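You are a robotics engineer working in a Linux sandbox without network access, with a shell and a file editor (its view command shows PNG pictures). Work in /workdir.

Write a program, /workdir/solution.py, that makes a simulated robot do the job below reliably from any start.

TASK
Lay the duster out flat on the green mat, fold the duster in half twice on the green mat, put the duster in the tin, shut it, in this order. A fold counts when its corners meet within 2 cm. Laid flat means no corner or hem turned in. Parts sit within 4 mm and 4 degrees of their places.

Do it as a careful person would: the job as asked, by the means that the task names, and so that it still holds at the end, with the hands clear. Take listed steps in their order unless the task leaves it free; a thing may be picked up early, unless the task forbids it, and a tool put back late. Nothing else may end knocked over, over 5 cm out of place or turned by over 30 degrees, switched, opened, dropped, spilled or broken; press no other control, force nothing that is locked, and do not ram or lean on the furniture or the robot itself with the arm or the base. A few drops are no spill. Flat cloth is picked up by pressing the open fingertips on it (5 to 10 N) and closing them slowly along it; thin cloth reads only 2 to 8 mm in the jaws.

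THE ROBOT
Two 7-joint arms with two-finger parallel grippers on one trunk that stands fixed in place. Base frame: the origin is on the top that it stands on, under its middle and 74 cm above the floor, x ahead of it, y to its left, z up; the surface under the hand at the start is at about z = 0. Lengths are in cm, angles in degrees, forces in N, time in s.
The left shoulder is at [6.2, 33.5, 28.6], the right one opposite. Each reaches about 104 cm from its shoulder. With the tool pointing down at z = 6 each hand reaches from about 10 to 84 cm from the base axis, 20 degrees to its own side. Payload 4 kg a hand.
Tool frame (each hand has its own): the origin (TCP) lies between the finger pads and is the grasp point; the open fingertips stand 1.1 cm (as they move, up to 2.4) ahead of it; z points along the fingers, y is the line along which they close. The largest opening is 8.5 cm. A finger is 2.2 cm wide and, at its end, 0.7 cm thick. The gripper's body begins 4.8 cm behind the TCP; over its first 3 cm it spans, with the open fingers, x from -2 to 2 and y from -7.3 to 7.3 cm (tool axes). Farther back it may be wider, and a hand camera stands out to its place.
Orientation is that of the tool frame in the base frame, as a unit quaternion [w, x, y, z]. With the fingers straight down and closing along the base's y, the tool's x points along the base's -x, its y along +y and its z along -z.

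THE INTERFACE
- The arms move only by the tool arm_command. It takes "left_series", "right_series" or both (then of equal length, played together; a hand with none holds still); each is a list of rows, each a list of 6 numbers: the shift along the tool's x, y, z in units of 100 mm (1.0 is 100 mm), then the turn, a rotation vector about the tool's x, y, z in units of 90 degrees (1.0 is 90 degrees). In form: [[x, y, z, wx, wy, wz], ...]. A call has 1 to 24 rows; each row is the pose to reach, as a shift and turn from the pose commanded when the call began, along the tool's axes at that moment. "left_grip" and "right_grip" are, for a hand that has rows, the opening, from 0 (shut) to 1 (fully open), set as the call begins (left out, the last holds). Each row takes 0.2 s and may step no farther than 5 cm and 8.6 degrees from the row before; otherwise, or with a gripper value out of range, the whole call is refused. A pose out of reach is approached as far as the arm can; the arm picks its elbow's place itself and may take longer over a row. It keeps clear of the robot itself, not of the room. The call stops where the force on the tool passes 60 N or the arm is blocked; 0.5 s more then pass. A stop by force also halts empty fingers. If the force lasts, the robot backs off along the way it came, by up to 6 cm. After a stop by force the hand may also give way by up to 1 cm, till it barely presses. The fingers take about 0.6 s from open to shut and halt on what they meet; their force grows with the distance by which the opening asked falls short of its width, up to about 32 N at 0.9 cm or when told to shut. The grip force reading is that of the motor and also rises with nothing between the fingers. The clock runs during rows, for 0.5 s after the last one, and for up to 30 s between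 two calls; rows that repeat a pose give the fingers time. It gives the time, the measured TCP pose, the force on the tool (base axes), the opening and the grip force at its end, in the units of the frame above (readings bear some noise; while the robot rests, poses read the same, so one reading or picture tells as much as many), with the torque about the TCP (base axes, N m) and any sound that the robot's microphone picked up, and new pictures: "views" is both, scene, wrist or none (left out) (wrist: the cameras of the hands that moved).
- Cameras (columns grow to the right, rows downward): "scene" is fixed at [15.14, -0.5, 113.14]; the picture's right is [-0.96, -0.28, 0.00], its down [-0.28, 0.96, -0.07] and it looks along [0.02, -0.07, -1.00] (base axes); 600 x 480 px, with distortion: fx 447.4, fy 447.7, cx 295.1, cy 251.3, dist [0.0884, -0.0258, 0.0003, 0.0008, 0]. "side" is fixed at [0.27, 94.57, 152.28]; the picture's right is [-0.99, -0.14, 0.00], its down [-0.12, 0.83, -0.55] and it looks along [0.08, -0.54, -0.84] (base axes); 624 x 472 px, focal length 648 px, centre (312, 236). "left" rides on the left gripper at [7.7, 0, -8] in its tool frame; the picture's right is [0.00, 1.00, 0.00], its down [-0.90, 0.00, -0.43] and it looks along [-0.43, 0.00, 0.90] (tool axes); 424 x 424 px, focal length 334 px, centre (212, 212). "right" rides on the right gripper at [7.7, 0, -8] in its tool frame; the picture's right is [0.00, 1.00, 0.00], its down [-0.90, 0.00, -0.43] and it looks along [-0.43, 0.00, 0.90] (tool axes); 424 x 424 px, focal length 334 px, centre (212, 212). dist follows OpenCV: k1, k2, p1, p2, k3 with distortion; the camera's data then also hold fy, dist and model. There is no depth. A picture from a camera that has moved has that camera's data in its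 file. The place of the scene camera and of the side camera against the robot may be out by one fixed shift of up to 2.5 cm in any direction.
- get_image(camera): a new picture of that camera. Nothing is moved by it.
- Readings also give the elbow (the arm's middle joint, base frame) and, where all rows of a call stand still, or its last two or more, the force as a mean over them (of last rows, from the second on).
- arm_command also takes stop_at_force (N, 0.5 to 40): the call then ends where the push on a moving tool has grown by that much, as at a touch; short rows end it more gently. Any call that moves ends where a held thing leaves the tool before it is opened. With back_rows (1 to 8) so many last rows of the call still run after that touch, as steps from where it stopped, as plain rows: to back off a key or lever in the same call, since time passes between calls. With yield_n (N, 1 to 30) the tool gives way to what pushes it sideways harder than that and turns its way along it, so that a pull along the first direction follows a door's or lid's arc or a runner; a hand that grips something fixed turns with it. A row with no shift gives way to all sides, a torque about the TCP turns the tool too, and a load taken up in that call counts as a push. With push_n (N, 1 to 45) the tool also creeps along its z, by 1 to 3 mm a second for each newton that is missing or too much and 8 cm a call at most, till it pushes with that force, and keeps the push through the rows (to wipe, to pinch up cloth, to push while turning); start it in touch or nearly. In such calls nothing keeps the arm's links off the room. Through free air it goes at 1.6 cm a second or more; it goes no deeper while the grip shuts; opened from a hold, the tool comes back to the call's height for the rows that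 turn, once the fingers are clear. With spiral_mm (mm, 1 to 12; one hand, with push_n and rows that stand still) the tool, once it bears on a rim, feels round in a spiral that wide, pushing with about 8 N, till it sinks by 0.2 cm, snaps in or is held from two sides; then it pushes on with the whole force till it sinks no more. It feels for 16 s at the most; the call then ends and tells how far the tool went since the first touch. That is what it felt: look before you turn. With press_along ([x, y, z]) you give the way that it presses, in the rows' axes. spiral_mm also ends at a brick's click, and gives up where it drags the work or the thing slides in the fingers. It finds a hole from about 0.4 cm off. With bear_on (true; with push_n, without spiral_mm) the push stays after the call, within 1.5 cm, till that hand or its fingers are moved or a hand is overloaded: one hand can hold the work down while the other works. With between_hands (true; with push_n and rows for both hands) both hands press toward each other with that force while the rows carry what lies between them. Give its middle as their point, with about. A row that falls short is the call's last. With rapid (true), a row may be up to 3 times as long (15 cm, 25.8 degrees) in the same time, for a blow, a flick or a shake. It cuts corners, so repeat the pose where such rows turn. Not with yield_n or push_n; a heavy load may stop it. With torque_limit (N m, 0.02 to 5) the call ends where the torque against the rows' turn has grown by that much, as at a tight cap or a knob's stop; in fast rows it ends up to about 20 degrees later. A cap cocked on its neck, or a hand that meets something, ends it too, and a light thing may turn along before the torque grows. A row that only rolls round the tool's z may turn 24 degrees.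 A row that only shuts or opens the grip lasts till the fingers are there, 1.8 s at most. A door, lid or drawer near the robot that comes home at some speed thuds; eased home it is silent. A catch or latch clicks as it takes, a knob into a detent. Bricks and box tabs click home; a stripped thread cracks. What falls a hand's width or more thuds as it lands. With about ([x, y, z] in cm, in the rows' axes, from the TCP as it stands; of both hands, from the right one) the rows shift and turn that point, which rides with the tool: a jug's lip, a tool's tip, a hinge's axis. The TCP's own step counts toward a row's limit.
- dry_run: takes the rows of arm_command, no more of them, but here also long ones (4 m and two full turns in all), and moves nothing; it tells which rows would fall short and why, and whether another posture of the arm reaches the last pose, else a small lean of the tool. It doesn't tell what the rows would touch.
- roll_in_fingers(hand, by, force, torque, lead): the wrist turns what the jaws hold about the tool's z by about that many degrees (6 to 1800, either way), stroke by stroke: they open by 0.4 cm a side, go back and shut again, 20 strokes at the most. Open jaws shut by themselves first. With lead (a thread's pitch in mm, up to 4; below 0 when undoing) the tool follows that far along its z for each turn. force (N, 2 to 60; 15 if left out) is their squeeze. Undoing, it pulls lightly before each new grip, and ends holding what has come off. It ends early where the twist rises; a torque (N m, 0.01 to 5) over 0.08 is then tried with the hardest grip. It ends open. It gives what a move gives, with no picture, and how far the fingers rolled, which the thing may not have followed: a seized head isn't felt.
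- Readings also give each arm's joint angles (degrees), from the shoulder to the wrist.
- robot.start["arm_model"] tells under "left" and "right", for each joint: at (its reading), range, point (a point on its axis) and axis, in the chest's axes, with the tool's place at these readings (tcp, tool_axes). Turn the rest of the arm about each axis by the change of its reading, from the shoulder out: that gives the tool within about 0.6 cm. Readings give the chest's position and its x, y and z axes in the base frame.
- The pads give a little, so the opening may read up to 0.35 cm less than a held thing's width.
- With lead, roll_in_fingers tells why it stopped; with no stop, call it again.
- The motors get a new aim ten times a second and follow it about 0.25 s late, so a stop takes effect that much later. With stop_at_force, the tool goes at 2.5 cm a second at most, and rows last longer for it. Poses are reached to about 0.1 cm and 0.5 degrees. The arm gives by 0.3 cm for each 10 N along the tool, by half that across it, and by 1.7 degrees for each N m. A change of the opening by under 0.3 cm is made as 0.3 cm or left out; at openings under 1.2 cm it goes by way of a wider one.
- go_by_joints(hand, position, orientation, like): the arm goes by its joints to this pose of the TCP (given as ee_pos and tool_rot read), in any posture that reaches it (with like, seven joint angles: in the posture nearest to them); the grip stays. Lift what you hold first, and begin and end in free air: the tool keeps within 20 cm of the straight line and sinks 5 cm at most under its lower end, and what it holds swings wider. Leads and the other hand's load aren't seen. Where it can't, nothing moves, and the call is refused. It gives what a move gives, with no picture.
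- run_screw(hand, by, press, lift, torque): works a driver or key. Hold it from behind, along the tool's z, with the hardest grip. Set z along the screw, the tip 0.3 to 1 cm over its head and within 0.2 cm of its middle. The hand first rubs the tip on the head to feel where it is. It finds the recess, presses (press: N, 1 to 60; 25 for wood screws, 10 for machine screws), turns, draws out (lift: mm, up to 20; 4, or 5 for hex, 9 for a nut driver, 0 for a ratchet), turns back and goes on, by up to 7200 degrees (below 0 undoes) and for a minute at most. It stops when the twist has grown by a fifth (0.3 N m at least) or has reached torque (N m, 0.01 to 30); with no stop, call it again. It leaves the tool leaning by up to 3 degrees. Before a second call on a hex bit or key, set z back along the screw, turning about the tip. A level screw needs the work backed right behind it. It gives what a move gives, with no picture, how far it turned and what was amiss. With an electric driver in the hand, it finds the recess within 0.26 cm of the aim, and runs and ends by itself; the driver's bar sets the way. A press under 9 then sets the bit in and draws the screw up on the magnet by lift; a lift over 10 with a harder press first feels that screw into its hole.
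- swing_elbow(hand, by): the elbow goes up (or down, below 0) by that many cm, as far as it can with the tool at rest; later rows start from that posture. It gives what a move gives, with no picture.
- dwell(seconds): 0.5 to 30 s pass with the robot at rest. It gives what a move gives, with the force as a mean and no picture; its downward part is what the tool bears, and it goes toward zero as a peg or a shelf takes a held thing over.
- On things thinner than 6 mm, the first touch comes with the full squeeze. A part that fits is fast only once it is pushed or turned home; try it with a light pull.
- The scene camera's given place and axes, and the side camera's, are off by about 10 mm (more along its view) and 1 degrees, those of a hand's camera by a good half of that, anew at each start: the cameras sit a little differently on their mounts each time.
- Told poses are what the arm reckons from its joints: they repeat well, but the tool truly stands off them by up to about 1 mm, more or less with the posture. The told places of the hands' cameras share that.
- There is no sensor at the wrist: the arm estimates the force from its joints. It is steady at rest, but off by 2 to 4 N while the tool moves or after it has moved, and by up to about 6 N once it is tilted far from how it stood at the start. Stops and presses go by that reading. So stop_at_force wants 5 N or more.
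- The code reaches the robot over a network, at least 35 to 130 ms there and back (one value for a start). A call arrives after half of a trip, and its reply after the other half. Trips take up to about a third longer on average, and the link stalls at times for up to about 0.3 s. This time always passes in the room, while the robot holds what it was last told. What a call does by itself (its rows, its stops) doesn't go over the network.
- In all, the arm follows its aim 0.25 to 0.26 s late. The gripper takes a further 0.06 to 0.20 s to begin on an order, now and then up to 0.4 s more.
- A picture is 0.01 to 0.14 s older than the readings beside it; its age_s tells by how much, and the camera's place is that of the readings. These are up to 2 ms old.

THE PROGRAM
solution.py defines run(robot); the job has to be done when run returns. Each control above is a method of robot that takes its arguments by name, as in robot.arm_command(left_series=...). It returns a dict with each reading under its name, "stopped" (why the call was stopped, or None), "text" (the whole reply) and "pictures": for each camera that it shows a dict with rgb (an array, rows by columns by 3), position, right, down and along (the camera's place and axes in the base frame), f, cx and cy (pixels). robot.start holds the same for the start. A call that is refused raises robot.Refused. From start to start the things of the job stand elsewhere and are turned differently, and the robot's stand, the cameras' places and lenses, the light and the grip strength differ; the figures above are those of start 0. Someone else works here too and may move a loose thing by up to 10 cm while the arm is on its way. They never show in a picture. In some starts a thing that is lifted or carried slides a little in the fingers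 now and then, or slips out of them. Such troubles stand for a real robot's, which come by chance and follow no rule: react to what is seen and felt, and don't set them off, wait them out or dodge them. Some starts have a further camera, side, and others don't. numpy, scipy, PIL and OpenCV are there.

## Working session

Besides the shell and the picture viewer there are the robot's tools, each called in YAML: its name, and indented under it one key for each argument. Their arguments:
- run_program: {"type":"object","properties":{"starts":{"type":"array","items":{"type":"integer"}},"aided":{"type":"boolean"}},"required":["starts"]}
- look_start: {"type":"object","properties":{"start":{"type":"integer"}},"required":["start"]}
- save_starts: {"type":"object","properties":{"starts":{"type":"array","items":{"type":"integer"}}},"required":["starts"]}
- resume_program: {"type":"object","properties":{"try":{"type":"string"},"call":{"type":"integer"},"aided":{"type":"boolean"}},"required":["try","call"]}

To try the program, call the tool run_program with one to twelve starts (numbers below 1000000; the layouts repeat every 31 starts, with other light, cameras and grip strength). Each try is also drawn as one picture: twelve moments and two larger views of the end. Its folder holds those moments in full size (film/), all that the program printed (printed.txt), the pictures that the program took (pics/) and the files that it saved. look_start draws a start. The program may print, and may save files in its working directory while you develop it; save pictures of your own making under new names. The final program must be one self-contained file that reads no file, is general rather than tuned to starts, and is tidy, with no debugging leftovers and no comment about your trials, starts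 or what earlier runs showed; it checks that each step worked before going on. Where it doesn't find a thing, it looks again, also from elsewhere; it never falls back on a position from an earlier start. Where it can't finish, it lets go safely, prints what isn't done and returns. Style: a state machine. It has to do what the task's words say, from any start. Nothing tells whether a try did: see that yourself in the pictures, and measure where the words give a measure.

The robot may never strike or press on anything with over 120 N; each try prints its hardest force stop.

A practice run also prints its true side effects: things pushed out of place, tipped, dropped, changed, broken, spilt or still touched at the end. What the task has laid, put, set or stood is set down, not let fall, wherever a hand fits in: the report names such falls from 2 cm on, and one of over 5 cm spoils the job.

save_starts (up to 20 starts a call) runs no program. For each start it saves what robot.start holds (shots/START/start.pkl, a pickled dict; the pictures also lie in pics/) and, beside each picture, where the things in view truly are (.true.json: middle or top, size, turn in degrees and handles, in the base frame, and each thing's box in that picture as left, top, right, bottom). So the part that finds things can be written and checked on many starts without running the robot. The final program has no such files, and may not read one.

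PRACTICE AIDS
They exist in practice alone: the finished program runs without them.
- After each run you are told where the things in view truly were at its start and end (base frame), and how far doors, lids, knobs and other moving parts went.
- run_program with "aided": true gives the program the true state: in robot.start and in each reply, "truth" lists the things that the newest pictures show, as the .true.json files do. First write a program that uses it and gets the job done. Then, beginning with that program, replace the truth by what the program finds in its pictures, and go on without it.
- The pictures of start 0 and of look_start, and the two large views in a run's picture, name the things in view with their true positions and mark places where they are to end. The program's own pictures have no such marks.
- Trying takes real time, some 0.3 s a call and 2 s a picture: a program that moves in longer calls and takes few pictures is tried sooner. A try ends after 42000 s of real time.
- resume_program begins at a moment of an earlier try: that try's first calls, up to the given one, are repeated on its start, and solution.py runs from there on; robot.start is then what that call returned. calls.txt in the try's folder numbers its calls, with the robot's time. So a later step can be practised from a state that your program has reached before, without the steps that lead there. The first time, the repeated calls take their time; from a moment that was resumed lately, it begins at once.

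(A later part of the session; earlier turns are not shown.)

```bash
cd /workdir; cat dev/core.py dev/arms.py
```

```text
from collections import namedtuple
from itertools import product

import cv2
import numpy as np
from scipy.ndimage import gaussian_filter1d, maximum_filter1d
from scipy.optimize import least_squares, minimize
from scipy.spatial.transform import Rotation as Rot

# ---------------------------------------------------------------- geometry

HANDS = ("left", "right")
OTHER = {"left": "right", "right": "left"}
SHOULDER = {"left": np.array([6.0, 33.0, 28.6]), "right": np.array([6.0, -33.0, 28.6])}
UPPER_ARM, FOREARM, WRIST_TO_TCP = 42.1, 31.5, 31.0
JOINT_SIGNS = np.array([-1, 1, 1, 1, 1, 1, 1])
TCP_TO_TIP = 2.3
FULL_OPENING, FINGER, FINGER_LINK = 8.5, 0.7, 5.7
SAFE_GAP = 2.5
UP = np.array([0, 0, 1.0, 0, 0, 0])

# Balls that enclose the hand: x, y, z in the tool frame, and radius.
HAND_BALLS = np.array([
    [0, 1.8, 0.6, 1.3], [0, -1.8, 0.6, 1.3], [0, 2.4, -2.2, 1.7], [0, -2.4, -2.2, 1.7],
    [0, 4.6, -6.3, 2.5], [0, -4.6, -6.3, 2.5], [0, 0, -6.3, 2.8], [0, 0, -11, 4.4], [-4.2, 0, -10.5, 2.6],
    [7.9, 0, -9.3, 2.2], [4.8, 2.6, -15, 2.7], [4.8, -2.6, -15, 2.7],
    [0, 0, -17.5, 4.3], [0, 0, -24, 4.3], [0, 0, -31, 5.5]])

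# The robot's fixed parts as rods: one end, other end, radius.
FIXED_RODS = [((6, 33, 0), (6, 33, 16), 4.8), ((6, -33, 0), (6, -33, 16), 4.8),
              ((6, 33, 16), (6, 33, 29), 6.2), ((6, -33, 16), (6, -33, 29), 6.2),
              ((0, 0, -1), (0, 0, 0), 5.6), ((0, 0, 0), (0, 0, 9), 3.2), ((6.6, -2.2, 12), (6.6, 2.2, 12), 1.5),
              ((6.6, 2.2, 12), (-10, 2.2, 12), 1.5), ((6.6, -2.2, 12), (-10, -2.2, 12), 1.5),
              ((0, 0, 12), (-16, 0, 74), 2.8)]


def unit(deg):
    return np.array([np.cos(np.radians(deg)), np.sin(np.radians(deg))])


def heading(v):
    return np.degrees(np.arctan2(v[1], v[0]))


def nearest(angle, to, period=360):
    return to + (angle - to + period / 2) % period - period / 2


def dist(a, b):
    return float(np.linalg.norm(np.asarray(a, float) - b))


def pose(xy, z, yaw, lean=0.0, toward=0.0):
    """Fingertip place, heading of the hand's camera side, and lean of the hand's body."""
    return np.r_[xy[0], xy[1], z, yaw, lean * unit(toward)]


def turned(p, xy, turn):
    """Pose p, taken level to another place and turned about the upright."""
    return pose(xy, p[2], p[3] + turn, np.hypot(*p[4:]), heading(p[4:]) + turn)


def lean_matrix(p):
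    return Rot.from_rotvec(np.c_[-p[:, 5], p[:, 4], np.zeros(len(p))], degrees=True).as_matrix()


def frames(poses):
    """TCP places and tool rotations of poses."""
    p = np.atleast_2d(poses)
    turn = Rot.from_euler("z", p[:, 3:4], degrees=True).as_matrix() * [1, -1, -1]
    rot = lean_matrix(p) @ turn
    return p[:, :3] - TCP_TO_TIP * rot[:, :, 2], rot


def posture(hand, poses):
    """Elbow-up joint angles (degrees, signs of the left arm), elbows and wrists of poses."""
    tcp, rot = frames(poses)
    wrist = tcp - WRIST_TO_TCP * rot[:, :, 2]
    v = wrist - SHOULDER[hand]
    span = np.linalg.norm(v, axis=1)
    swing = np.arctan2(v[:, 1], v[:, 0])
    bend = np.arccos(np.clip((span**2 - UPPER_ARM**2 - FOREARM**2) / (2 * UPPER_ARM * FOREARM), -1, 1))
    lift = np.arccos(v[:, 2] / span) - np.arctan2(FOREARM * np.sin(bend), UPPER_ARM + FOREARM * np.cos(bend))
    upper = Rot.from_euler("ZY", np.c_[swing, lift]).as_matrix()[:, :, 2]
    m = Rot.from_euler("ZY", np.c_[swing, lift + bend]).as_matrix().transpose(0, 2, 1) @ (rot * [-1, -1, 1])
    angles = np.c_[-swing, lift, 0 * lift, bend, np.arctan2(m[:, 1, 2], m[:, 0, 2]),
                   np.arccos(np.clip(m[:, 2, 2], -1, 1)), np.arctan2(m[:, 2, 1], -m[:, 2, 0])]
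    angles = np.degrees(angles)
    angles[:, 6] = nearest(angles[:, 6], -angles[:, 0] - np.atleast_2d(poses)[:, 3])
    return angles, SHOULDER[hand] + UPPER_ARM * upper, wrist


def foresee(hand, angles, poses):
    """Joint angles and elbows along poses, each reached with the least motion of the joints, as the arm does it."""
    q, course = np.radians(angles) * JOINT_SIGNS, []
    for wrist, goal in zip(posture(hand, poses)[2], frames(poses)[1] * [-1, -1, 1]):
        for _ in range(2):
            rot, axes = np.eye(3), []
            for k, angle in enumerate(q):
                axes.append(rot[:, 2 - k % 2])
                rot = Rot.from_rotvec(angle * axes[-1]).as_matrix() @ rot
            elbow, fore = SHOULDER[hand] + UPPER_ARM * axes[2], FOREARM * axes[4]
            levers = [elbow + fore - SHOULDER[hand]] * 3 + [fore] + [0 * fore] * 3
            error = np.r_[wrist - elbow - fore, Rot.from_matrix(goal @ rot.T).as_rotvec()]
            q = q + np.linalg.pinv(np.c_[np.cross(axes, levers), axes].T) @ error
        course.append(np.r_[np.degrees(q) * JOINT_SIGNS, elbow])
    return np.hsplit(np.array(course), [7])


def unwound(hand, poses):
    """Poses with their yaw counted so that the last joint is within half a turn of its middle."""
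    p = np.array(poses, float)
    p[..., 3] += 360 * np.round(posture(hand, p)[0][:, 6] / 360).reshape(p.shape[:-1])
    return p


def roll_excess(hand, xy, yaw):
    """By how much an upright hand's yaw has to change for its last joint to stay well within range."""
    roll = posture(hand, pose(xy, 10, yaw))[0][0, 6]
    return roll - np.clip(roll, -155, 155)


def joint_margin(hand, poses):
    """Degrees left to the nearest joint limit or awkward posture."""
    q = posture(hand, poses)[0]
    return np.min([141 - q[:, 3], q[:, 3] - 15, q[:, 5] - 8, 114 - q[:, 5],
                   170 - abs(q[:, 6]), 110 - abs(q[:, 4])], axis=0)


def balls_round(hand, tcp, rot, elbow):
    """Centres (pose, ball, xyz) and radii of balls round the hand, forearm and upper arm."""
    wrist = tcp - WRIST_TO_TCP * rot[:, :, 2]
    parts = [tcp[:, None] + np.einsum("nij,bj->nbi", rot, HAND_BALLS[:, :3]),
             np.stack([wrist + (elbow - wrist) * t for t in (0.25, 0.5, 0.75, 1)], 1),
             np.stack([elbow + (SHOULDER[hand] - elbow) * t for t in (0.2, 0.4, 0.6)], 1)]
    return np.concatenate(parts, 1), np.r_[HAND_BALLS[:, 3], 4.5, 4.5, 5.5, 6.5, 6.0, 5.5, 5.5]


def arm_balls(hand, poses, elbow=None):
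    return balls_round(hand, *frames(poses), posture(hand, poses)[1] if elbow is None else np.atleast_2d(elbow))


def swept_balls(hand, stops):
    """Balls round the arm while its joints turn evenly from one set of angles to the next."""
    q = np.linspace(stops[:-1], stops[1:], 20).reshape(-1, 7) * JOINT_SIGNS
    upper = Rot.from_euler("ZYZ", q[:, :3], degrees=True)
    fore = upper * Rot.from_euler("YZ", q[:, 3:5], degrees=True)
    rot = (fore * Rot.from_euler("YZ", q[:, 5:], degrees=True)).as_matrix() * [-1, -1, 1]
    elbow = SHOULDER[hand] + upper.apply([0, 0, UPPER_ARM])
    return balls_round(hand, elbow + fore.apply([0, 0, FOREARM]) + WRIST_TO_TCP * rot[:, :, 2], rot, elbow)


def rod_distance(points, a, b):
    a, ab = np.asarray(a, float), np.subtract(b, a)
    t = np.clip((points - a) @ ab / (ab @ ab), 0, 1)
    return np.linalg.norm(points - a - t[..., None] * ab, axis=-1)


def ball_gap(first, second):
    (a, ra), (b, rb) = first, second
    gaps = np.linalg.norm(a[:, :, None] - b[:, None], axis=-1) - ra[:, None] - rb
    return gaps.min(axis=(1, 2))


class Rect:
    """A rectangle that lies level, with the height of its top."""

    def __init__(self, centre, yaw, size, top=0.0):
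        self.centre, self.yaw, self.top = np.array(centre[:2], float), float(yaw), top
        self.size = np.broadcast_to(np.asarray(size, float), 2)

    def axes(self):
        return np.array([unit(self.yaw), unit(self.yaw + 90)])

    def at(self, u, v):
        return self.centre + np.array([u, v]) @ self.axes()

    def facing(self, yaw):
        """The same rectangle, with its first axis the one nearest to yaw."""
        quarters = round((nearest(self.yaw, yaw, 90) - self.yaw) / 90)
        return Rect(self.centre, self.yaw + 90 * quarters, np.roll(self.size, quarters), self.top)

    def corners(self):
        return np.array([self.at(*(self.size / 2 * s)) for s in ((1, 1), (-1, 1), (-1, -1), (1, -1))])

    def rim(self, count=3):
        """Points round the outline, so many to a side."""
        corners = self.corners()
        return np.vstack([np.linspace(a, b, count, endpoint=False) for a, b in zip(corners, np.roll(corners, -1, 0))])

    def outside(self, xy):
        """Signed distance of points from the outline, below zero inside."""
        d = abs((np.asarray(xy)[..., :2] - self.centre) @ self.axes().T) - self.size / 2
        return np.linalg.norm(np.maximum(d, 0), axis=-1) + np.minimum(d.max(axis=-1), 0)

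    def gap(self, points):
        return np.hypot(np.maximum(self.outside(points), 0), np.maximum(points[..., 2] - self.top, 0))


def clearance(hand, poses, boxes=()):
    """Smallest gap of the arm to the table, the robot's fixed parts, its own upper arm and boxes."""
    centres, radii = arm_balls(hand, poses)
    n = len(HAND_BALLS)
    gaps = [(centres[:, 2:, 2] - radii[2:]).min(1) + 1.0,
            ball_gap((centres[:, :n - 1], radii[:n - 1]), (centres[:, -3:], radii[-3:]))]
    gaps += [(rod_distance(centres[:, :-2], a, b) - r - radii[:-2]).min(1) for a, b, r in FIXED_RODS]
    gaps += [(box.gap(centres) - radii).min(1) for box in boxes]
    return np.min(gaps, axis=0)


def room_for(hand, poses, boxes, other=None):
    """Gap (cm) of poses to everything, the other arm's balls included; limits count as gaps."""
    gaps = [clearance(hand, poses, boxes), 1 + joint_margin(hand, poses) / 3,
            (56 - np.linalg.norm(np.atleast_2d(poses)[:, 4:], axis=1)) / 4]
    if other is not None:
        gaps.append(ball_gap(arm_balls(hand, poses), other))
    return np.min(gaps, axis=0)


SWERVES = np.array([(0, 0, 0, yaw, x, y) for yaw in range(-40, 41, 20) for x in range(-40, 41, 8)
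                    for y in range(-40, 41, 8) if np.hypot(x, y) <= 42], float)
SWERVE_COST = ((SWERVES / [1, 1, 1, 40, 24, 24])**2).sum(1)
SWERVE_STEP = (SWERVES[:, None, 3:] - SWERVES[:, 3:]) / [20, 8, 8]
SWERVE_STEP = np.where(abs(SWERVE_STEP).max(-1) > 1, np.inf, 0.4 * (SWERVE_STEP**2).sum(-1))


def swerve(hand, poses, boxes, other, fixed_end):
    """Leans and turns the hand along a fingertip path as little as keeps the arm clear."""
    cost, came_from = np.where(SWERVE_COST == 0, 0, np.inf), []
    for i in range(1, len(poses)):
        beside = other and (other[0][[min(i, len(other[0]) - 1)]], other[1])
        room = room_for(hand, poses[i] + SWERVES, boxes, beside)
        total = cost[:, None] + SWERVE_STEP
        came_from.append(total.argmin(0))
        cost = total.min(0) + SWERVE_COST + 3 * np.maximum(SAFE_GAP - room, 0)**2
    chosen = [SWERVE_COST.argmin() if fixed_end else cost.argmin()]
    for back in came_from[::-1]:
        chosen.append(back[chosen[-1]])
    offsets = SWERVES[chosen[::-1]]
    offsets[1:-1] = (offsets[:-2] + 2 * offsets[1:-1] + offsets[2:]) / 4
    return poses + offsets


# ---------------------------------------------------------------- arms

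MIRROR = {"left": np.ones(7), "right": np.array([-1, 1, -1, 1, -1, 1, -1])}
JOINT_LIMITS = np.array([175, 126, 175, 145, 175, 117, 175])
ELBOW_ROOM = 14.0
SWING_HEIGHT = 16.0
# How far a finger that pins cloth is driven inward beforehand, so that it stays put while the jaws close.
PIN_LEAD = 0.25


class Trouble(Exception):
    """A step did not go as planned."""


class Arms:
    """Moves both hands through poses given in the base frame."""

    def __init__(self, robot):
        self.robot, self.reading = robot, robot.start
        self.boxes, self.shut = [], dict.fromkeys(HANDS, False)

    def tcp(self, hand):
        w, x, y, z = self.reading[hand + "_tool_rot"]
        return np.array(self.reading[hand + "_ee_pos"], float), Rot.from_quat([x, y, z, w]).as_matrix()

    def width(self, hand):
        return self.reading[hand + "_grip_width"]

    def holds(self, hand):
        """Whether the fingers are shut on something."""
        return self.shut[hand] and self.width(hand) > 0.015

    def force(self, hand):
        return np.array(self.reading[hand + "_wrist_force"], float)

    def angles(self, hand):
        return self.reading[hand + "_joint angles"] * MIRROR[hand]

    def where(self, hand):
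        """The hand's pose, with its yaw counted the way the last joint has turned."""
        place, rot = self.tcp(hand)
        p = pose(place + TCP_TO_TIP * rot[:, 2], place[2] + TCP_TO_TIP * rot[2, 2], 0,
                 np.degrees(np.arccos(np.clip(-rot[2, 2], -1, 1))), heading(-rot[:, 2]))
        p[3] = heading((lean_matrix(p[None])[0].T @ rot)[:, 0])
        p[3] += 360 * np.round((posture(hand, p)[0][0, 6] - self.angles(hand)[6]) / 360)
        return p

    def balls(self, hand):
        return arm_balls(hand, self.where(hand), self.reading[hand + "_elbow"])

    def trace(self, routes, step=3.5, turn=7.5):
        """Evenly spaced poses from where the hands are through their waypoints."""
        ways = {h: [self.where(h)] + list(np.atleast_2d(r)) for h, r in routes.items()}
        legs = max(map(len, ways.values()))
        ways = np.array([w + w[-1:] * (legs - len(w)) for w in ways.values()])
        rows = []
        for a, b in zip(ways.swapaxes(0, 1)[:-1], ways.swapaxes(0, 1)[1:]):
            lean = np.linalg.norm(np.vstack([a, b])[:, 4:], axis=1).max()
            spin = np.linalg.norm((b - a)[:, 3:], axis=1).max() * (1 + lean / 220)
            shift = np.linalg.norm((b - a)[:, :3], axis=1).max() + TCP_TO_TIP * np.radians(spin) / 2
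            n = int(np.ceil(max(shift / step, spin / turn, 1)))
            rows += [a + (b - a) * k / n for k in range(1, n + 1)]
        return dict(zip(routes, np.array(rows).swapaxes(0, 1)))

    def series(self, hand, poses):
        place, rot = self.tcp(hand)
        places, rots = frames(poses)
        turns = Rot.from_matrix(rot.T @ rots).as_rotvec(degrees=True)
        return np.c_[(places - place) @ rot / 10, turns / 90].tolist()

    def play(self, rows, grip=None, views="none", **options):
        """Runs rows of poses, in as many calls as they need; False if a call was stopped."""
        count = len(next(iter(rows.values())))
        self.shut.update({h: opening == 0 for h, opening in (grip or {}).items()})
        for part in np.array_split(np.arange(count), -(-count // 24)):
            call = {h + "_series": self.series(h, r[part]) for h, r in rows.items()}
            call.update({h + "_grip": opening / FULL_OPENING for h, opening in (grip or {}).items()})
            self.reading = self.robot.arm_command(views=views if part[-1] == count - 1 else "none", **call, **options)
            stopped = self.reading["stopped"] or ""
            self.shut.update({h: False for h in rows if "thing left the tool" in stopped and h + " hand" in stopped})
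            if stopped or "out of reach" in self.reading["text"]:
                return False
        return True

    def move(self, routes, step=3.5, turn=7.5, **options):
        return self.play(self.trace(routes, step, turn), **options)

    def hold(self, hands, rows, **options):
        return self.play({h: np.tile(self.where(h), (rows, 1)) for h in hands}, **options)

    def margin(self, rows):
        """Smallest gap (cm) along rows of poses; near joint limits count as small gaps."""
        balls = {h: arm_balls(h, rows[h]) if h in rows else self.balls(h) for h in HANDS}
        gaps = [ball_gap(balls["left"], balls["right"])]
        for hand, poses in rows.items():
            gaps += [clearance(hand, poses, self.boxes), 1 + joint_margin(hand, poses) / 3]
        return np.min(gaps, axis=0)

    def steer(self, routes, fixed_end=True, step=2.5):
        """Poses along the routes, with the hands leaned and turned where they lack room."""
        plain = {h: np.vstack([self.where(h), r]) for h, r in self.trace(routes, step, 7.5).items()}
        rows = dict(plain)
        for mind_other in (False, True):
            for hand in rows:
                other = arm_balls(OTHER[hand], rows[OTHER[hand]]) if OTHER[hand] in rows else self.balls(OTHER[hand])
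                if OTHER[hand] in rows and not mind_other:
                    other = None
                if room_for(hand, rows[hand], self.boxes, other)[2:].min(initial=np.inf) < SAFE_GAP - 0.7:
                    rows[hand] = swerve(hand, plain[hand], self.boxes, other, fixed_end)
        return {h: r[1:] for h, r in rows.items()}

    def set_posture(self, hand, p):
        """Takes the arm to pose p with its elbow straight up."""
        place, rot = frames(p)
        angles = posture(hand, p)[0][0] * MIRROR[hand]
        x, y, z, w = Rot.from_matrix(rot[0]).as_quat()
        self.reading = self.robot.go_by_joints(hand=hand, position=place[0].tolist(),
                                               orientation=[float(w), float(x), float(y), float(z)],
                                               like=angles.tolist())

    def touch(self, hand, p, force=5):
        """Lowers a hand toward pose p till it meets something; False if it meets nothing."""
        return not self.move({hand: p}, step=0.5, stop_at_force=force)

    def press(self, hand, poses, push, **options):
        """Runs rows of poses with the hand pushing straight down."""
        return self.play({hand: np.array(poses)}, push_n=float(np.clip(push, 2, 40)),
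                         press_along=(-self.tcp(hand)[1][2]).tolist(), **options)

    def bear_on(self, hand, p, opening, push):
        """Sets the fingertips on what lies at pose p; gives the force reading that stands for no push."""
        self.move({hand: [p + 4 * UP, p + UP]}, step=2.5, grip={hand: opening})
        zero = np.clip(self.force(hand)[2], -1, 4)
        self.touch(hand, p - 1.6 * UP)
        self.press(hand, [self.where(hand)] * 2, zero + push)
        return zero

    def pinch(self, hand, p, opening, push, inward=None):
        """Presses the open fingertips down at pose p and closes them along what they stand on.

        If inward is given, the finger on that side pins the layers and the other pushes their edges up to it.
        """
        def close(width, force, shift):
            self.press(hand, [self.where(hand) + pose(shift, 0, 0)] * 3, zero + force, grip={hand: width})

        zero, across, stages = self.bear_on(hand, p, opening, push), np.zeros(2), 1
        if inward is not None:
            across, stages = unit(inward), round((opening - 1.4) / 0.7)
            close(opening, push, PIN_LEAD * across)
        for width in np.linspace(opening, 1.4, stages + 1)[1:]:
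            close(width, push, across * (opening - 1.4) / stages / 2)
        close(0.5, 4, 0.3 * across)
        close(0, 3, 0.15 * unit(p[3]))
        self.hold([hand], 1)
        self.move({hand: self.where(hand) + 0.6 * UP})
        return self.holds(hand)

    def glide(self, routes, fixed_end=True, step=3.5, **options):
        """Moves along routes with the hands leaned as they need; a way without room is refused."""
        rows = self.trace(self.steer(routes, fixed_end, step), 4.4, 7.9)
        if self.margin(rows)[2:].min(initial=np.inf) < -1.0:
            raise Trouble("there is no room for the arms")
        return self.play(rows, **options)

    def strain(self, hand, poses):
        """Whether the elbow would come near a wall along poses, and whether it would stray from being straight up."""
        angles, elbows = foresee(hand, self.angles(hand), poses)
        _, lift, roll, *_ = angles[-1]
        return (min(box.gap(elbows).min() for box in self.boxes) < ELBOW_ROOM,
                abs(roll) > np.clip(25 + 1.5 * lift, 25, 70) or (abs(angles) > JOINT_LIMITS - 2).any())

    def swing(self, hand, goal, **options):
        """Takes an empty hand to a pose by the arm's joints, which sets the elbow straight again."""
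        def room(stops):
            centres, radii = swept_balls(hand, np.vstack([self.angles(hand), posture(hand, stops)[0]]))
            gaps = [(box.gap(centres) - radii).min() for box in self.boxes]
            return min(2.0, *gaps, *room_for(hand, stops, self.boxes, self.balls(OTHER[hand]))[:-1])

        start = self.where(hand)
        if start[2] < SWING_HEIGHT - 1:
            self.glide({hand: start + UP * (SWING_HEIGHT - start[2])}, fixed_end=False)
        end = goal + UP * max(SWING_HEIGHT - goal[2], 0)
        middle = (self.where(hand) + end) / 2
        stops = max([[end]] + [[middle + pose((x, 0), z, 0), end] for z in (4, 14) for x in (0, 8, -8)], key=room)
        if room(stops) < 0:
            return False
        try:
            for stop in stops:
                self.set_posture(hand, stop)
        except self.robot.Refused:
            return False
        return self.glide({hand: goal}, **options)

    def way(self, hand, goal, height=11.0):
        """Rows from a hand to a pose, over what stands on the table and round the robot."""
        start = self.where(hand)
        near = dist(start[:2], goal[:2]) < 7
        rise, drop = (p + UP * max(0 if near else height - p[2], 0) for p in (start, goal))
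        middle, best = (rise + drop) / 2, None
        for x, y, z in ((0, 0, 0), (10, 0, 6), (20, 0, 8), (10, -12, 6), (10, 12, 6), (0, 0, 16)):
            route = [rise, middle + [x, y, z, 0, 0, 0], drop, goal]
            route = [b for a, b in zip([start] + route, route) if dist(a, b) > 0.01] or [goal]
            rows = self.trace(self.steer({hand: route}, step=4.0), 4.4, 7.9)
            gaps = self.margin(rows)
            merit = gaps[1:].min(initial=SAFE_GAP) - min(gaps[0], gaps[-1], SAFE_GAP)
            if best is None or merit > best[0]:
                best = merit, rows if gaps[1:].min(initial=SAFE_GAP) > -1.0 else None
            if merit > -1.2:
                break
        return best[1]

    def travel(self, hand, goal, **options):
        """Takes an empty hand to a pose."""
        rows = self.way(hand, goal)
        if rows and not any(self.strain(hand, rows[hand])) and self.play(rows, **options):
            return
        if not self.swing(hand, goal, **options):
            rows = self.way(hand, goal)
            if not rows or self.strain(hand, rows[hand])[0] or not self.play(rows, **options):
                raise Trouble(f"the {hand} hand does not get through")
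```

```bash
cd /workdir; cat dev/hands.py dev/fold.py
```

```text
# ---------------------------------------------------------------- taking hold of cloth

# How far in from the edge the fingers stand, their opening and push, by how much the ridge that they gather is
# turned from the inward direction, and how far along that ridge they are set off. Two fingers on the cloth gather
# its top layer alone; to gather all, one stands on the mat beside it, lower by the layers' thickness. The hand may be
# turned by up to the leeway where it lacks room.
Pinch = namedtuple("Pinch", "depth opening push askew aside layers leeway", defaults=[0, 0.0, 0.0, 24])
ON_TOP = Pinch(3.0, 3.6, 7.5)
AT_HEM = Pinch(2.0, 3.6, 7.5)
AT_CORNER = Pinch(1.7, 4.0, 7.0, 45, 3.7, leeway=10)
AT_CREASE = Pinch(1.1, 3.6, 7.5, 90, 0.0, 0.25)
AT_PACKET = Pinch(1.7, 5.2, 10.0, 90, 0.0, 0.62)
PRESSING = Pinch(4.0, 0.6, 5.0, leeway=66)
LEANS = np.array([pose((0, 0), 0, 0, lean, toward) for lean in (12, 26) for toward in range(0, 360, 45)] + [0 * UP])
# The hand that takes an edge by its faces: how far it reaches in, its opening, its tilt about the edge, its lean along
# it, and its roll while it goes in under the raised corner.
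SCOOP_DEPTH, SCOOP_OPENING, SCOOP_TILT, SCOOP_LEAN, SCOOP_ROLL = 3.5, 7.0, -45.0, 15.0, 32.0
# How far from the crease it goes in, where it closes to a slot that combs the layers out, and where it grips them.
SCOOP_ENTRY, COMB_START, COMB_END, COMB_SLOT = 4.8, 6.8, 10.0, 0.42
# The hand that raises the corner: how far from the crease it pinches, and how it turns and leans to make way.
RAISE_ASIDE, RAISE_TURN, RAISE_LEAN = 0.9, -25.0, np.array([34.0, -14.0])
# Its distance from the edge and from the crease, its height, and the share of that turn and lean.
RAISE_PATH = ((2.8, 1.1, 2.5, 0.3), (3.3, 1.5, 4.3, 0.65), (4.0, 2.0, 6.0, 1))
LOWER_PATH = ((3.3, 1.6, 4.6, 1), (2.8, 1.1, 2.6, 1))
LEAVE_PATH = ((5, 0.5, 5.5, 1), (9, -1, 12, 0.7))


def edge_on(place, z, inward, opening, tilt, roll=0.0):
    """The pose of the right hand, tilted about an edge, that has its outer fingertip at a place and height."""
    along, way = np.r_[unit(inward - 90), 0], np.r_[unit(inward), 0]
    turns = Rot.from_rotvec([-tilt * along, SCOOP_LEAN * way, roll * UP[:3]], degrees=True)
    side, across, body = (turns[0] * turns[1] * turns[2]).apply([along, way, UP[:3]])
    drawn_back = FINGER_LINK - np.sqrt(FINGER_LINK**2 - max(opening / 2 - FINGER, 0)**2)
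    middle = np.r_[place, z] + opening / 2 * across - drawn_back * body
    p = pose(middle, middle[2], 0, np.degrees(np.arccos(body[2])), heading(body))
    p[3] = heading(lean_matrix(p[None])[0].T @ side)
    return unwound("right", p)


class Hands:
    """The ways in which a hand takes, carries and lets go of cloth."""

    def __init__(self, arms, eyes, scene):
        self.arms, self.eyes, self.scene = arms, eyes, scene
        self.wary = True

    def options(self, hand, tip, pinch, later=()):
        """Poses with both fingertips level for a pinch at a tip, the best first, and their costs.

        later holds the (place, turn) pairs that the hand is to go on to.
        """
        axis = tip.inward + pinch.askew
        spot = tip.place + pinch.depth * unit(tip.inward) + pinch.aside * unit(axis)
        twists = np.linspace(-pinch.leeway, pinch.leeway, 5 if pinch.leeway > 10 else 3)
        side, twist, lean = np.array(list(product((0, 180), twists, range(-22, 33, 6)))).T
        heights = 0.3 + self.scene.support(spot) + 1.1 * np.sin(np.radians(abs(lean)))
        poses = unwound(hand, [pose(spot, z, axis + s + t, l, axis + t) for z, s, t, l in zip(heights, side, twist, lean)])
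        room = np.minimum(room_for(hand, poses, self.arms.boxes), room_for(hand, poses + 9 * UP, self.arms.boxes) + 1)
        cost = (twist / max(pinch.leeway, 24))**2 + (lean / 14)**2 + (pinch.aside > 0) * (np.minimum(lean, 0) / 6)**2
        cost = cost + 2 * np.maximum(1.5 - room, 0)**2
        for (xy, turn), yaw in product(later, np.unique(poses[:, 3])):
            ends = pose(xy, 2.5, yaw + turn) + LEANS
            cramped = max(2 - room_for(hand, ends, self.arms.boxes).max(), 0)
            cost[poses[:, 3] == yaw] += (roll_excess(hand, xy, yaw + turn) / 8)**2 + cramped**2 / 2
        return poses[cost.argsort()], np.sort(cost)

    def nearer_hand(self, tip, pinch, later, rather):
        """The hand that can best work alone at a tip, its pose there and the cost of that."""
        best = {hand: [column[0] for column in self.options(hand, tip, pinch, later)] for hand in HANDS}
        hand = min(HANDS, key=lambda h: best[h][1] + 2 * (h != rather))
        return hand, *best[hand]

    def hover(self, hand, p, opening):
        """Takes the hand over pose p, with its camera nearly above the fingertips' place, and looks."""
        over = np.array([p + pose(-back * unit(p[3]), 11, 0) for back in (5, 2.5, 0)])
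        room = room_for(hand, over, self.arms.boxes, self.arms.balls(OTHER[hand]))
        self.arms.travel(hand, over[np.minimum(room, 1.5).argmax()], grip={hand: opening})
        return Outline([self.eyes.snap(hand, close=True)], p[:2], 9)

    def compare(self, close, outline):
        """Gives a step up if the duster has been moved since it was planned, but not twice running."""
        self.wary = not (self.wary and close.differs(outline))
        if not self.wary:
            raise Trouble("the duster is not where it was")

    def take(self, hand, p, tip, pinch, outline):
        """Looks again at a tip of the outline and pinches the cloth there."""
        for attempt in range(3):
            close = self.hover(hand, p, pinch.opening)
            again = close.tip_near(tip.place, 2.5) if tip.quality > 0 else None
            if again is not None:
                p = p + pose(again.place - tip.place, 0, 0)
                tip = again
            elif attempt == 0 and not self.arms.holds(OTHER[hand]):
                self.compare(close, outline)
            if self.arms.pinch(hand, p, pinch.opening, pinch.push + attempt):
                return
            self.back_off(hand, p, tip.inward, pinch.opening)
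            p, pinch = p + pose(0.8 * unit(tip.inward), 0, 0), pinch._replace(opening=pinch.opening + 0.5)
        raise Trouble("the duster does not come into the fingers")

    def take_layers(self, hand, inside, inward, pinch, outline):
        """Pinches all layers at a fold, which lies straight outward from a place inside the outline."""
        def upon(seen):
            spot = seen.rim_toward(inside, inward + 180) + pinch.depth * unit(inward)
            tilt = np.degrees(pinch.layers / (pinch.opening + FINGER))
            return unwound(hand, pose(spot, 0.5, inward - 90, tilt, inward + 180))

        p, least = upon(outline), 0.7 * pinch.layers - 0.13
        for attempt in range(4):
            close = self.hover(hand, p, pinch.opening)
            if attempt == 0:
                self.compare(close, outline)
            p = upon(close) if close.area > 20 else p
            if self.arms.pinch(hand, p, pinch.opening, pinch.push, inward) and self.arms.width(hand) > least:
                return
            self.back_off(hand, p, inward, pinch.opening)
            pinch = pinch._replace(depth=pinch.depth + 0.1, opening=pinch.opening + 0.2)
        raise Trouble("the duster does not come into the fingers")

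    def back_off(self, hand, p, inward, opening):
        """Lets go after a pinch at pose p, stroking outward what it has pushed in."""
        self.arms.hold([hand], 2, grip={hand: opening})
        self.arms.move({hand: [p + UP, p + pose(-2 * unit(inward), 1, 0), p + 6 * UP]}, step=1.5)

    def scoop(self, outline, shape):
        """Takes all layers at a shape's near edge by their faces; gives the place on that edge where it holds them.

        The left hand raises the crease's corner. The right goes in beneath it and slides along under the edge.
        """
        def reaching(aside, depth=SCOOP_DEPTH, z=1.3, opening=SCOOP_OPENING, tilt=SCOOP_TILT, roll=0):
            return edge_on(corner + depth * way + aside * side, z, shape.yaw, opening, tilt, roll)

        def raising(path):
            return [np.r_[corner + depth * way + aside * side, z, yaw + share * RAISE_TURN, share * RAISE_LEAN @ shape.axes()]
                    for depth, aside, z, share in path]

        def close(aside, *widths):
            for width in widths:
                arms.play({"right": np.tile(reaching(aside, opening=max(width, 0.3)), (3, 1))}, grip={"right": width})

        arms, (way, side) = self.arms, shape.axes()
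        corner = outline.rim_toward(shape.at(0, COMB_END - FOLDED / 2), shape.yaw + 180) - COMB_END * side
        entry = [reaching(SCOOP_ENTRY, depth, z, tilt=tilt, roll=SCOOP_ROLL)
                 for depth, z, tilt in ((-13, 9, -12), (-4, 2.5, -38), (-1.5, 1.3, SCOOP_TILT), (SCOOP_DEPTH, 1.3, SCOOP_TILT))]
        arms.travel("right", entry[0], grip={"right": SCOOP_OPENING})
        self.take_layers("left", corner + 6 * way + RAISE_ASIDE * side, shape.yaw, AT_CREASE, outline)
        yaw, aside = arms.where("left")[3], COMB_END
        self.make_sure(arms.move({"left": raising(RAISE_PATH)}, step=1.0, turn=4), "left")
        under = (arms.move({"right": entry[1:3]}, step=2.0, stop_at_force=15)
                 and arms.move({"right": entry[3]}, step=1.0, stop_at_force=15))
        slide = [reaching((SCOOP_ENTRY + COMB_START) / 2, roll=0.6 * SCOOP_ROLL), reaching(COMB_START, roll=7)]
        arms.move({"left": raising(LOWER_PATH), "right": slide if under else entry[0]}, step=0.8, turn=4)
        if under:
            close(COMB_START, 4.5, 2.5, 1.2, COMB_SLOT)
            arms.move({"right": reaching(aside, opening=COMB_SLOT)}, step=0.6, stop_at_force=8)
            aside += (arms.where("right") - reaching(aside, opening=COMB_SLOT))[:2] @ side
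            close(aside, 0)
        arms.hold(["left"], 2, grip={"left": 2.4})
        arms.move({"left": raising(LEAVE_PATH)})
        self.scene.park("left")
        if not arms.holds("right") or arms.width("right") < 0.15:
            if under:
                close(aside, 2.5)
                away = [reaching(aside, depth, z, 2.5, tilt) for depth, z, tilt in ((-1, 1.5, -42), (-3, 5, -30), (-3, 11, 0))]
                arms.move({"right": away}, step=1.2)
            raise Trouble("the duster's edge does not come between the fingers")
        return corner + aside * side

    def make_sure(self, arrived, *hands):
        """Makes sure that hands which carry the duster have arrived and still hold it."""
        if not all(self.arms.holds(hand) for hand in hands):
            raise Trouble("the duster slipped out of the fingers")
        if not arrived:
            raise Trouble("the hands were stopped on their way")

    def carry(self, routes, step=2.5, **options):
        self.make_sure(self.arms.glide(routes, fixed_end=False, step=step, **options), *routes)

    def lift(self, *hands):
        self.arms.glide({hand: self.arms.where(hand) + 10 * UP for hand in hands}, fixed_end=False)


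class Pair:
    """Both hands holding the duster, on a line that runs from the right hand to the left."""

    def __init__(self, hands, tips, pinches, later):
        """Plans the grips; later holds, by hand, the (place, turn) pairs that it is to go on to."""
        self.hands, self.arms, self.tips, self.pinches = hands, hands.arms, tips, pinches
        self.along = nearest(heading(tips["left"].place - tips["right"].place), 45)
        (lefts, left_cost), (rights, right_cost) = (hands.options(h, tips[h], pinches[h], later[h]) for h in HANDS)
        i, k, apart = np.indices((10, 10, 3)).reshape(3, -1) * [[1], [1], [12]]
        leaning = rights[k] + np.outer(apart, pose((0, 0), 0, 0, 1, self.along + 180))
        gaps = [ball_gap(arm_balls("left", lefts[i] + z * UP), arm_balls("right", leaning)) for z in (0, 9)]
        cramped = np.maximum(1.5 - np.min(gaps + [room_for("right", leaning, self.arms.boxes) + 1], axis=0), 0)
        cost = left_cost[i] + right_cost[k] + 2 * cramped**2 + (apart / 16)**2
        best = cost.argmin()
        self.cost, self.apart, self.poses = cost[best], apart[best], {"left": lefts[i[best]], "right": rights[k[best]]}

    def take(self, outline):
        arms = self.arms
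        self.hands.scene.park("left")
        self.hands.take("right", self.poses["right"], self.tips["right"], self.pinches["right"], outline)
        self.hands.carry({"right": arms.where("right") + pose((0, 0), 0.4, 0, self.apart, self.along + 180)})
        self.hands.take("left", self.poses["left"], self.tips["left"], self.pinches["left"], outline)
        left, right = (arms.where(hand) for hand in HANDS)
        self.middle, self.span = (left + right)[:2] / 2, dist(left[:2], right[:2])
        self.along = nearest(heading((left - right)[:2]), self.along)
        self.yaws = {"left": left[3] - self.along, "right": right[3] - self.along}
        self.apart = np.clip(1.5 * (20 - self.span), 0, 16)

    def routes(self, stops):
        """Poses for stops of (middle, height, heading of the line, lean to its left)."""
        return {hand: [pose(middle + side * self.span / 2 * unit(along), z, along + self.yaws[hand], lean, along + 90)
                       + pose((0, 0), 0, 0, side * self.apart, along) for middle, z, along, lean in stops]
                for hand, side in (("left", 1), ("right", -1))}

    def go(self, stops, **options):
        self.hands.carry(self.routes(stops), **options)
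        self.middle, _, self.along, _ = stops[-1]

    def stretch(self, most):
        """Draws the hands apart till the cloth between them is taut."""
        goal = self.arms.where("left") + pose((most - self.span) * unit(self.along), 0, 0)
        self.arms.move({"left": goal}, step=0.35, stop_at_force=5)
        self.span = dist(*(self.arms.where(hand)[:2] for hand in HANDS))
        self.apart = np.clip(1.5 * (20 - self.span), 0, 16)

    def release(self, ahead=0.0):
        """Opens the fingers a little, strokes the freed edge down to the line's left and lifts the hands."""
        self.arms.hold(HANDS, 3, grip=dict.fromkeys(HANDS, 2.3))
        if ahead:
            way = unit(self.along + 90)
            self.arms.glide({hand: [self.arms.where(hand) * (1 - UP) + pose(d * way, z, 0) for d, z in ((1.5, 1.0), (ahead, 0.7))]
                             for hand in HANDS}, fixed_end=False, step=1.2)
        self.hands.lift(*HANDS)


# ---------------------------------------------------------------- folding

# Distance before the end, height and lean of the hands while they lay the hanging halves down.
DRAPE_PATH = ((19.7, 15, 15), (18.4, 12.9, 15), (14.4, 11.7, 15), (10, 9.4, 17), (5, 5.3, 21), (0, 1.0, 25))
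# Where the hands end that, against the mat's middle.
DRAPE_END = np.array([15.0, -1.9])
# Share of the way, height as a share of it, and tilt of the hand that takes one end of the strip over to the other.
FLIP_PATH = ((0.03, 0.12, -39), (0.18, 0.3, -25), (0.5, 0.41, -5), (0.75, 0.35, 8), (0.95, 0.2, 12), (1, 0.05, 13))
# Distance, height and tilt of the open hand that then strokes the end down and leaves.
FLIP_STROKE = ((-0.5, 2.0, 8), (1.0, 1.7, 2), (3.8, 1.5, 0), (3.8, 5, 0), (0, 12, 0))
# How far short of the other end it lets go.
FLIP_SHORT = 4.8


def fold_sheet(hands, outline, tips):
    """Lifts the duster along its middle line, turns it by a quarter and lays the hanging halves down together."""
    mat = hands.scene.mat
    corners = np.array([tip.place for tip in tips])
    near, *_, far = sorted((corners + np.roll(corners, 1, 0)) / 2, key=lambda middle: middle @ unit(mat.yaw))
    along = heading(far - near)
    near, far = (outline.rim_toward((near + far) / 2, along + turn) for turn in (180, 0))
    later = {hand: [(mat.at(*DRAPE_END + [0, side * SIDE / 2]), mat.yaw + 90 - along)] for hand, side in zip(HANDS, (1, -1))}
    pair = Pair(hands, {"right": Tip(near, along, 0), "left": Tip(far, along + 180, 0)}, dict.fromkeys(HANDS, AT_HEM), later)
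    pair.take(outline)
    pair.go([(pair.middle, 15, pair.along, 0), (mat.at(*DRAPE_END - [9, 0]), 15, mat.yaw + 50, -5)])
    pair.go([(mat.at(*DRAPE_END - [before, 0]), z, mat.yaw + 90, -lean) for before, z, lean in DRAPE_PATH], step=2.0)
    pair.release()
    hands.scene.duster = mat.at(*DRAPE_END - [5, 0])


def straighten_strip(spreader, outline, strip):
    """Draws out the end of the strip's crease that falls shortest."""
    ends = [(outline.farthest(strip.yaw + turn).place, strip.at(*strip.size * [side, -1] / 2), strip.yaw + turn + 180)
            for side, turn in ((1, -45), (-1, -135))]
    place, corner, inward = max(ends, key=lambda end: dist(*end[:2]))
    spreader.tug(outline, Tip(place, inward, 0), corner - place, curl=0.5)


def fold_strip(hands, outline, strip):
    """Takes the right end of the once folded duster over onto its left end."""
    arms, way = hands.arms, strip.yaw
    near = hands.scoop(outline, strip)
    start, end = near + SCOOP_DEPTH * unit(way), outline.rim_toward(near + FOLDED * unit(way), way) - FLIP_SHORT * unit(way)
    route = [edge_on(start + share * (end - start), 1.1 + z * dist(start, end), way, 0.3, tilt) for share, z, tilt in FLIP_PATH]
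    hands.make_sure(arms.move({"right": route}, step=1.5, turn=5), "right")
    arms.hold(["right"], 3, grip={"right": 3.4})
    arms.move({"right": [edge_on(end + d * unit(way), z, way, 3.4, tilt) for d, z, tilt in FLIP_STROKE]}, step=1.2)
    hands.scene.duster = strip.centre + SIDE / 4 * unit(way)
```

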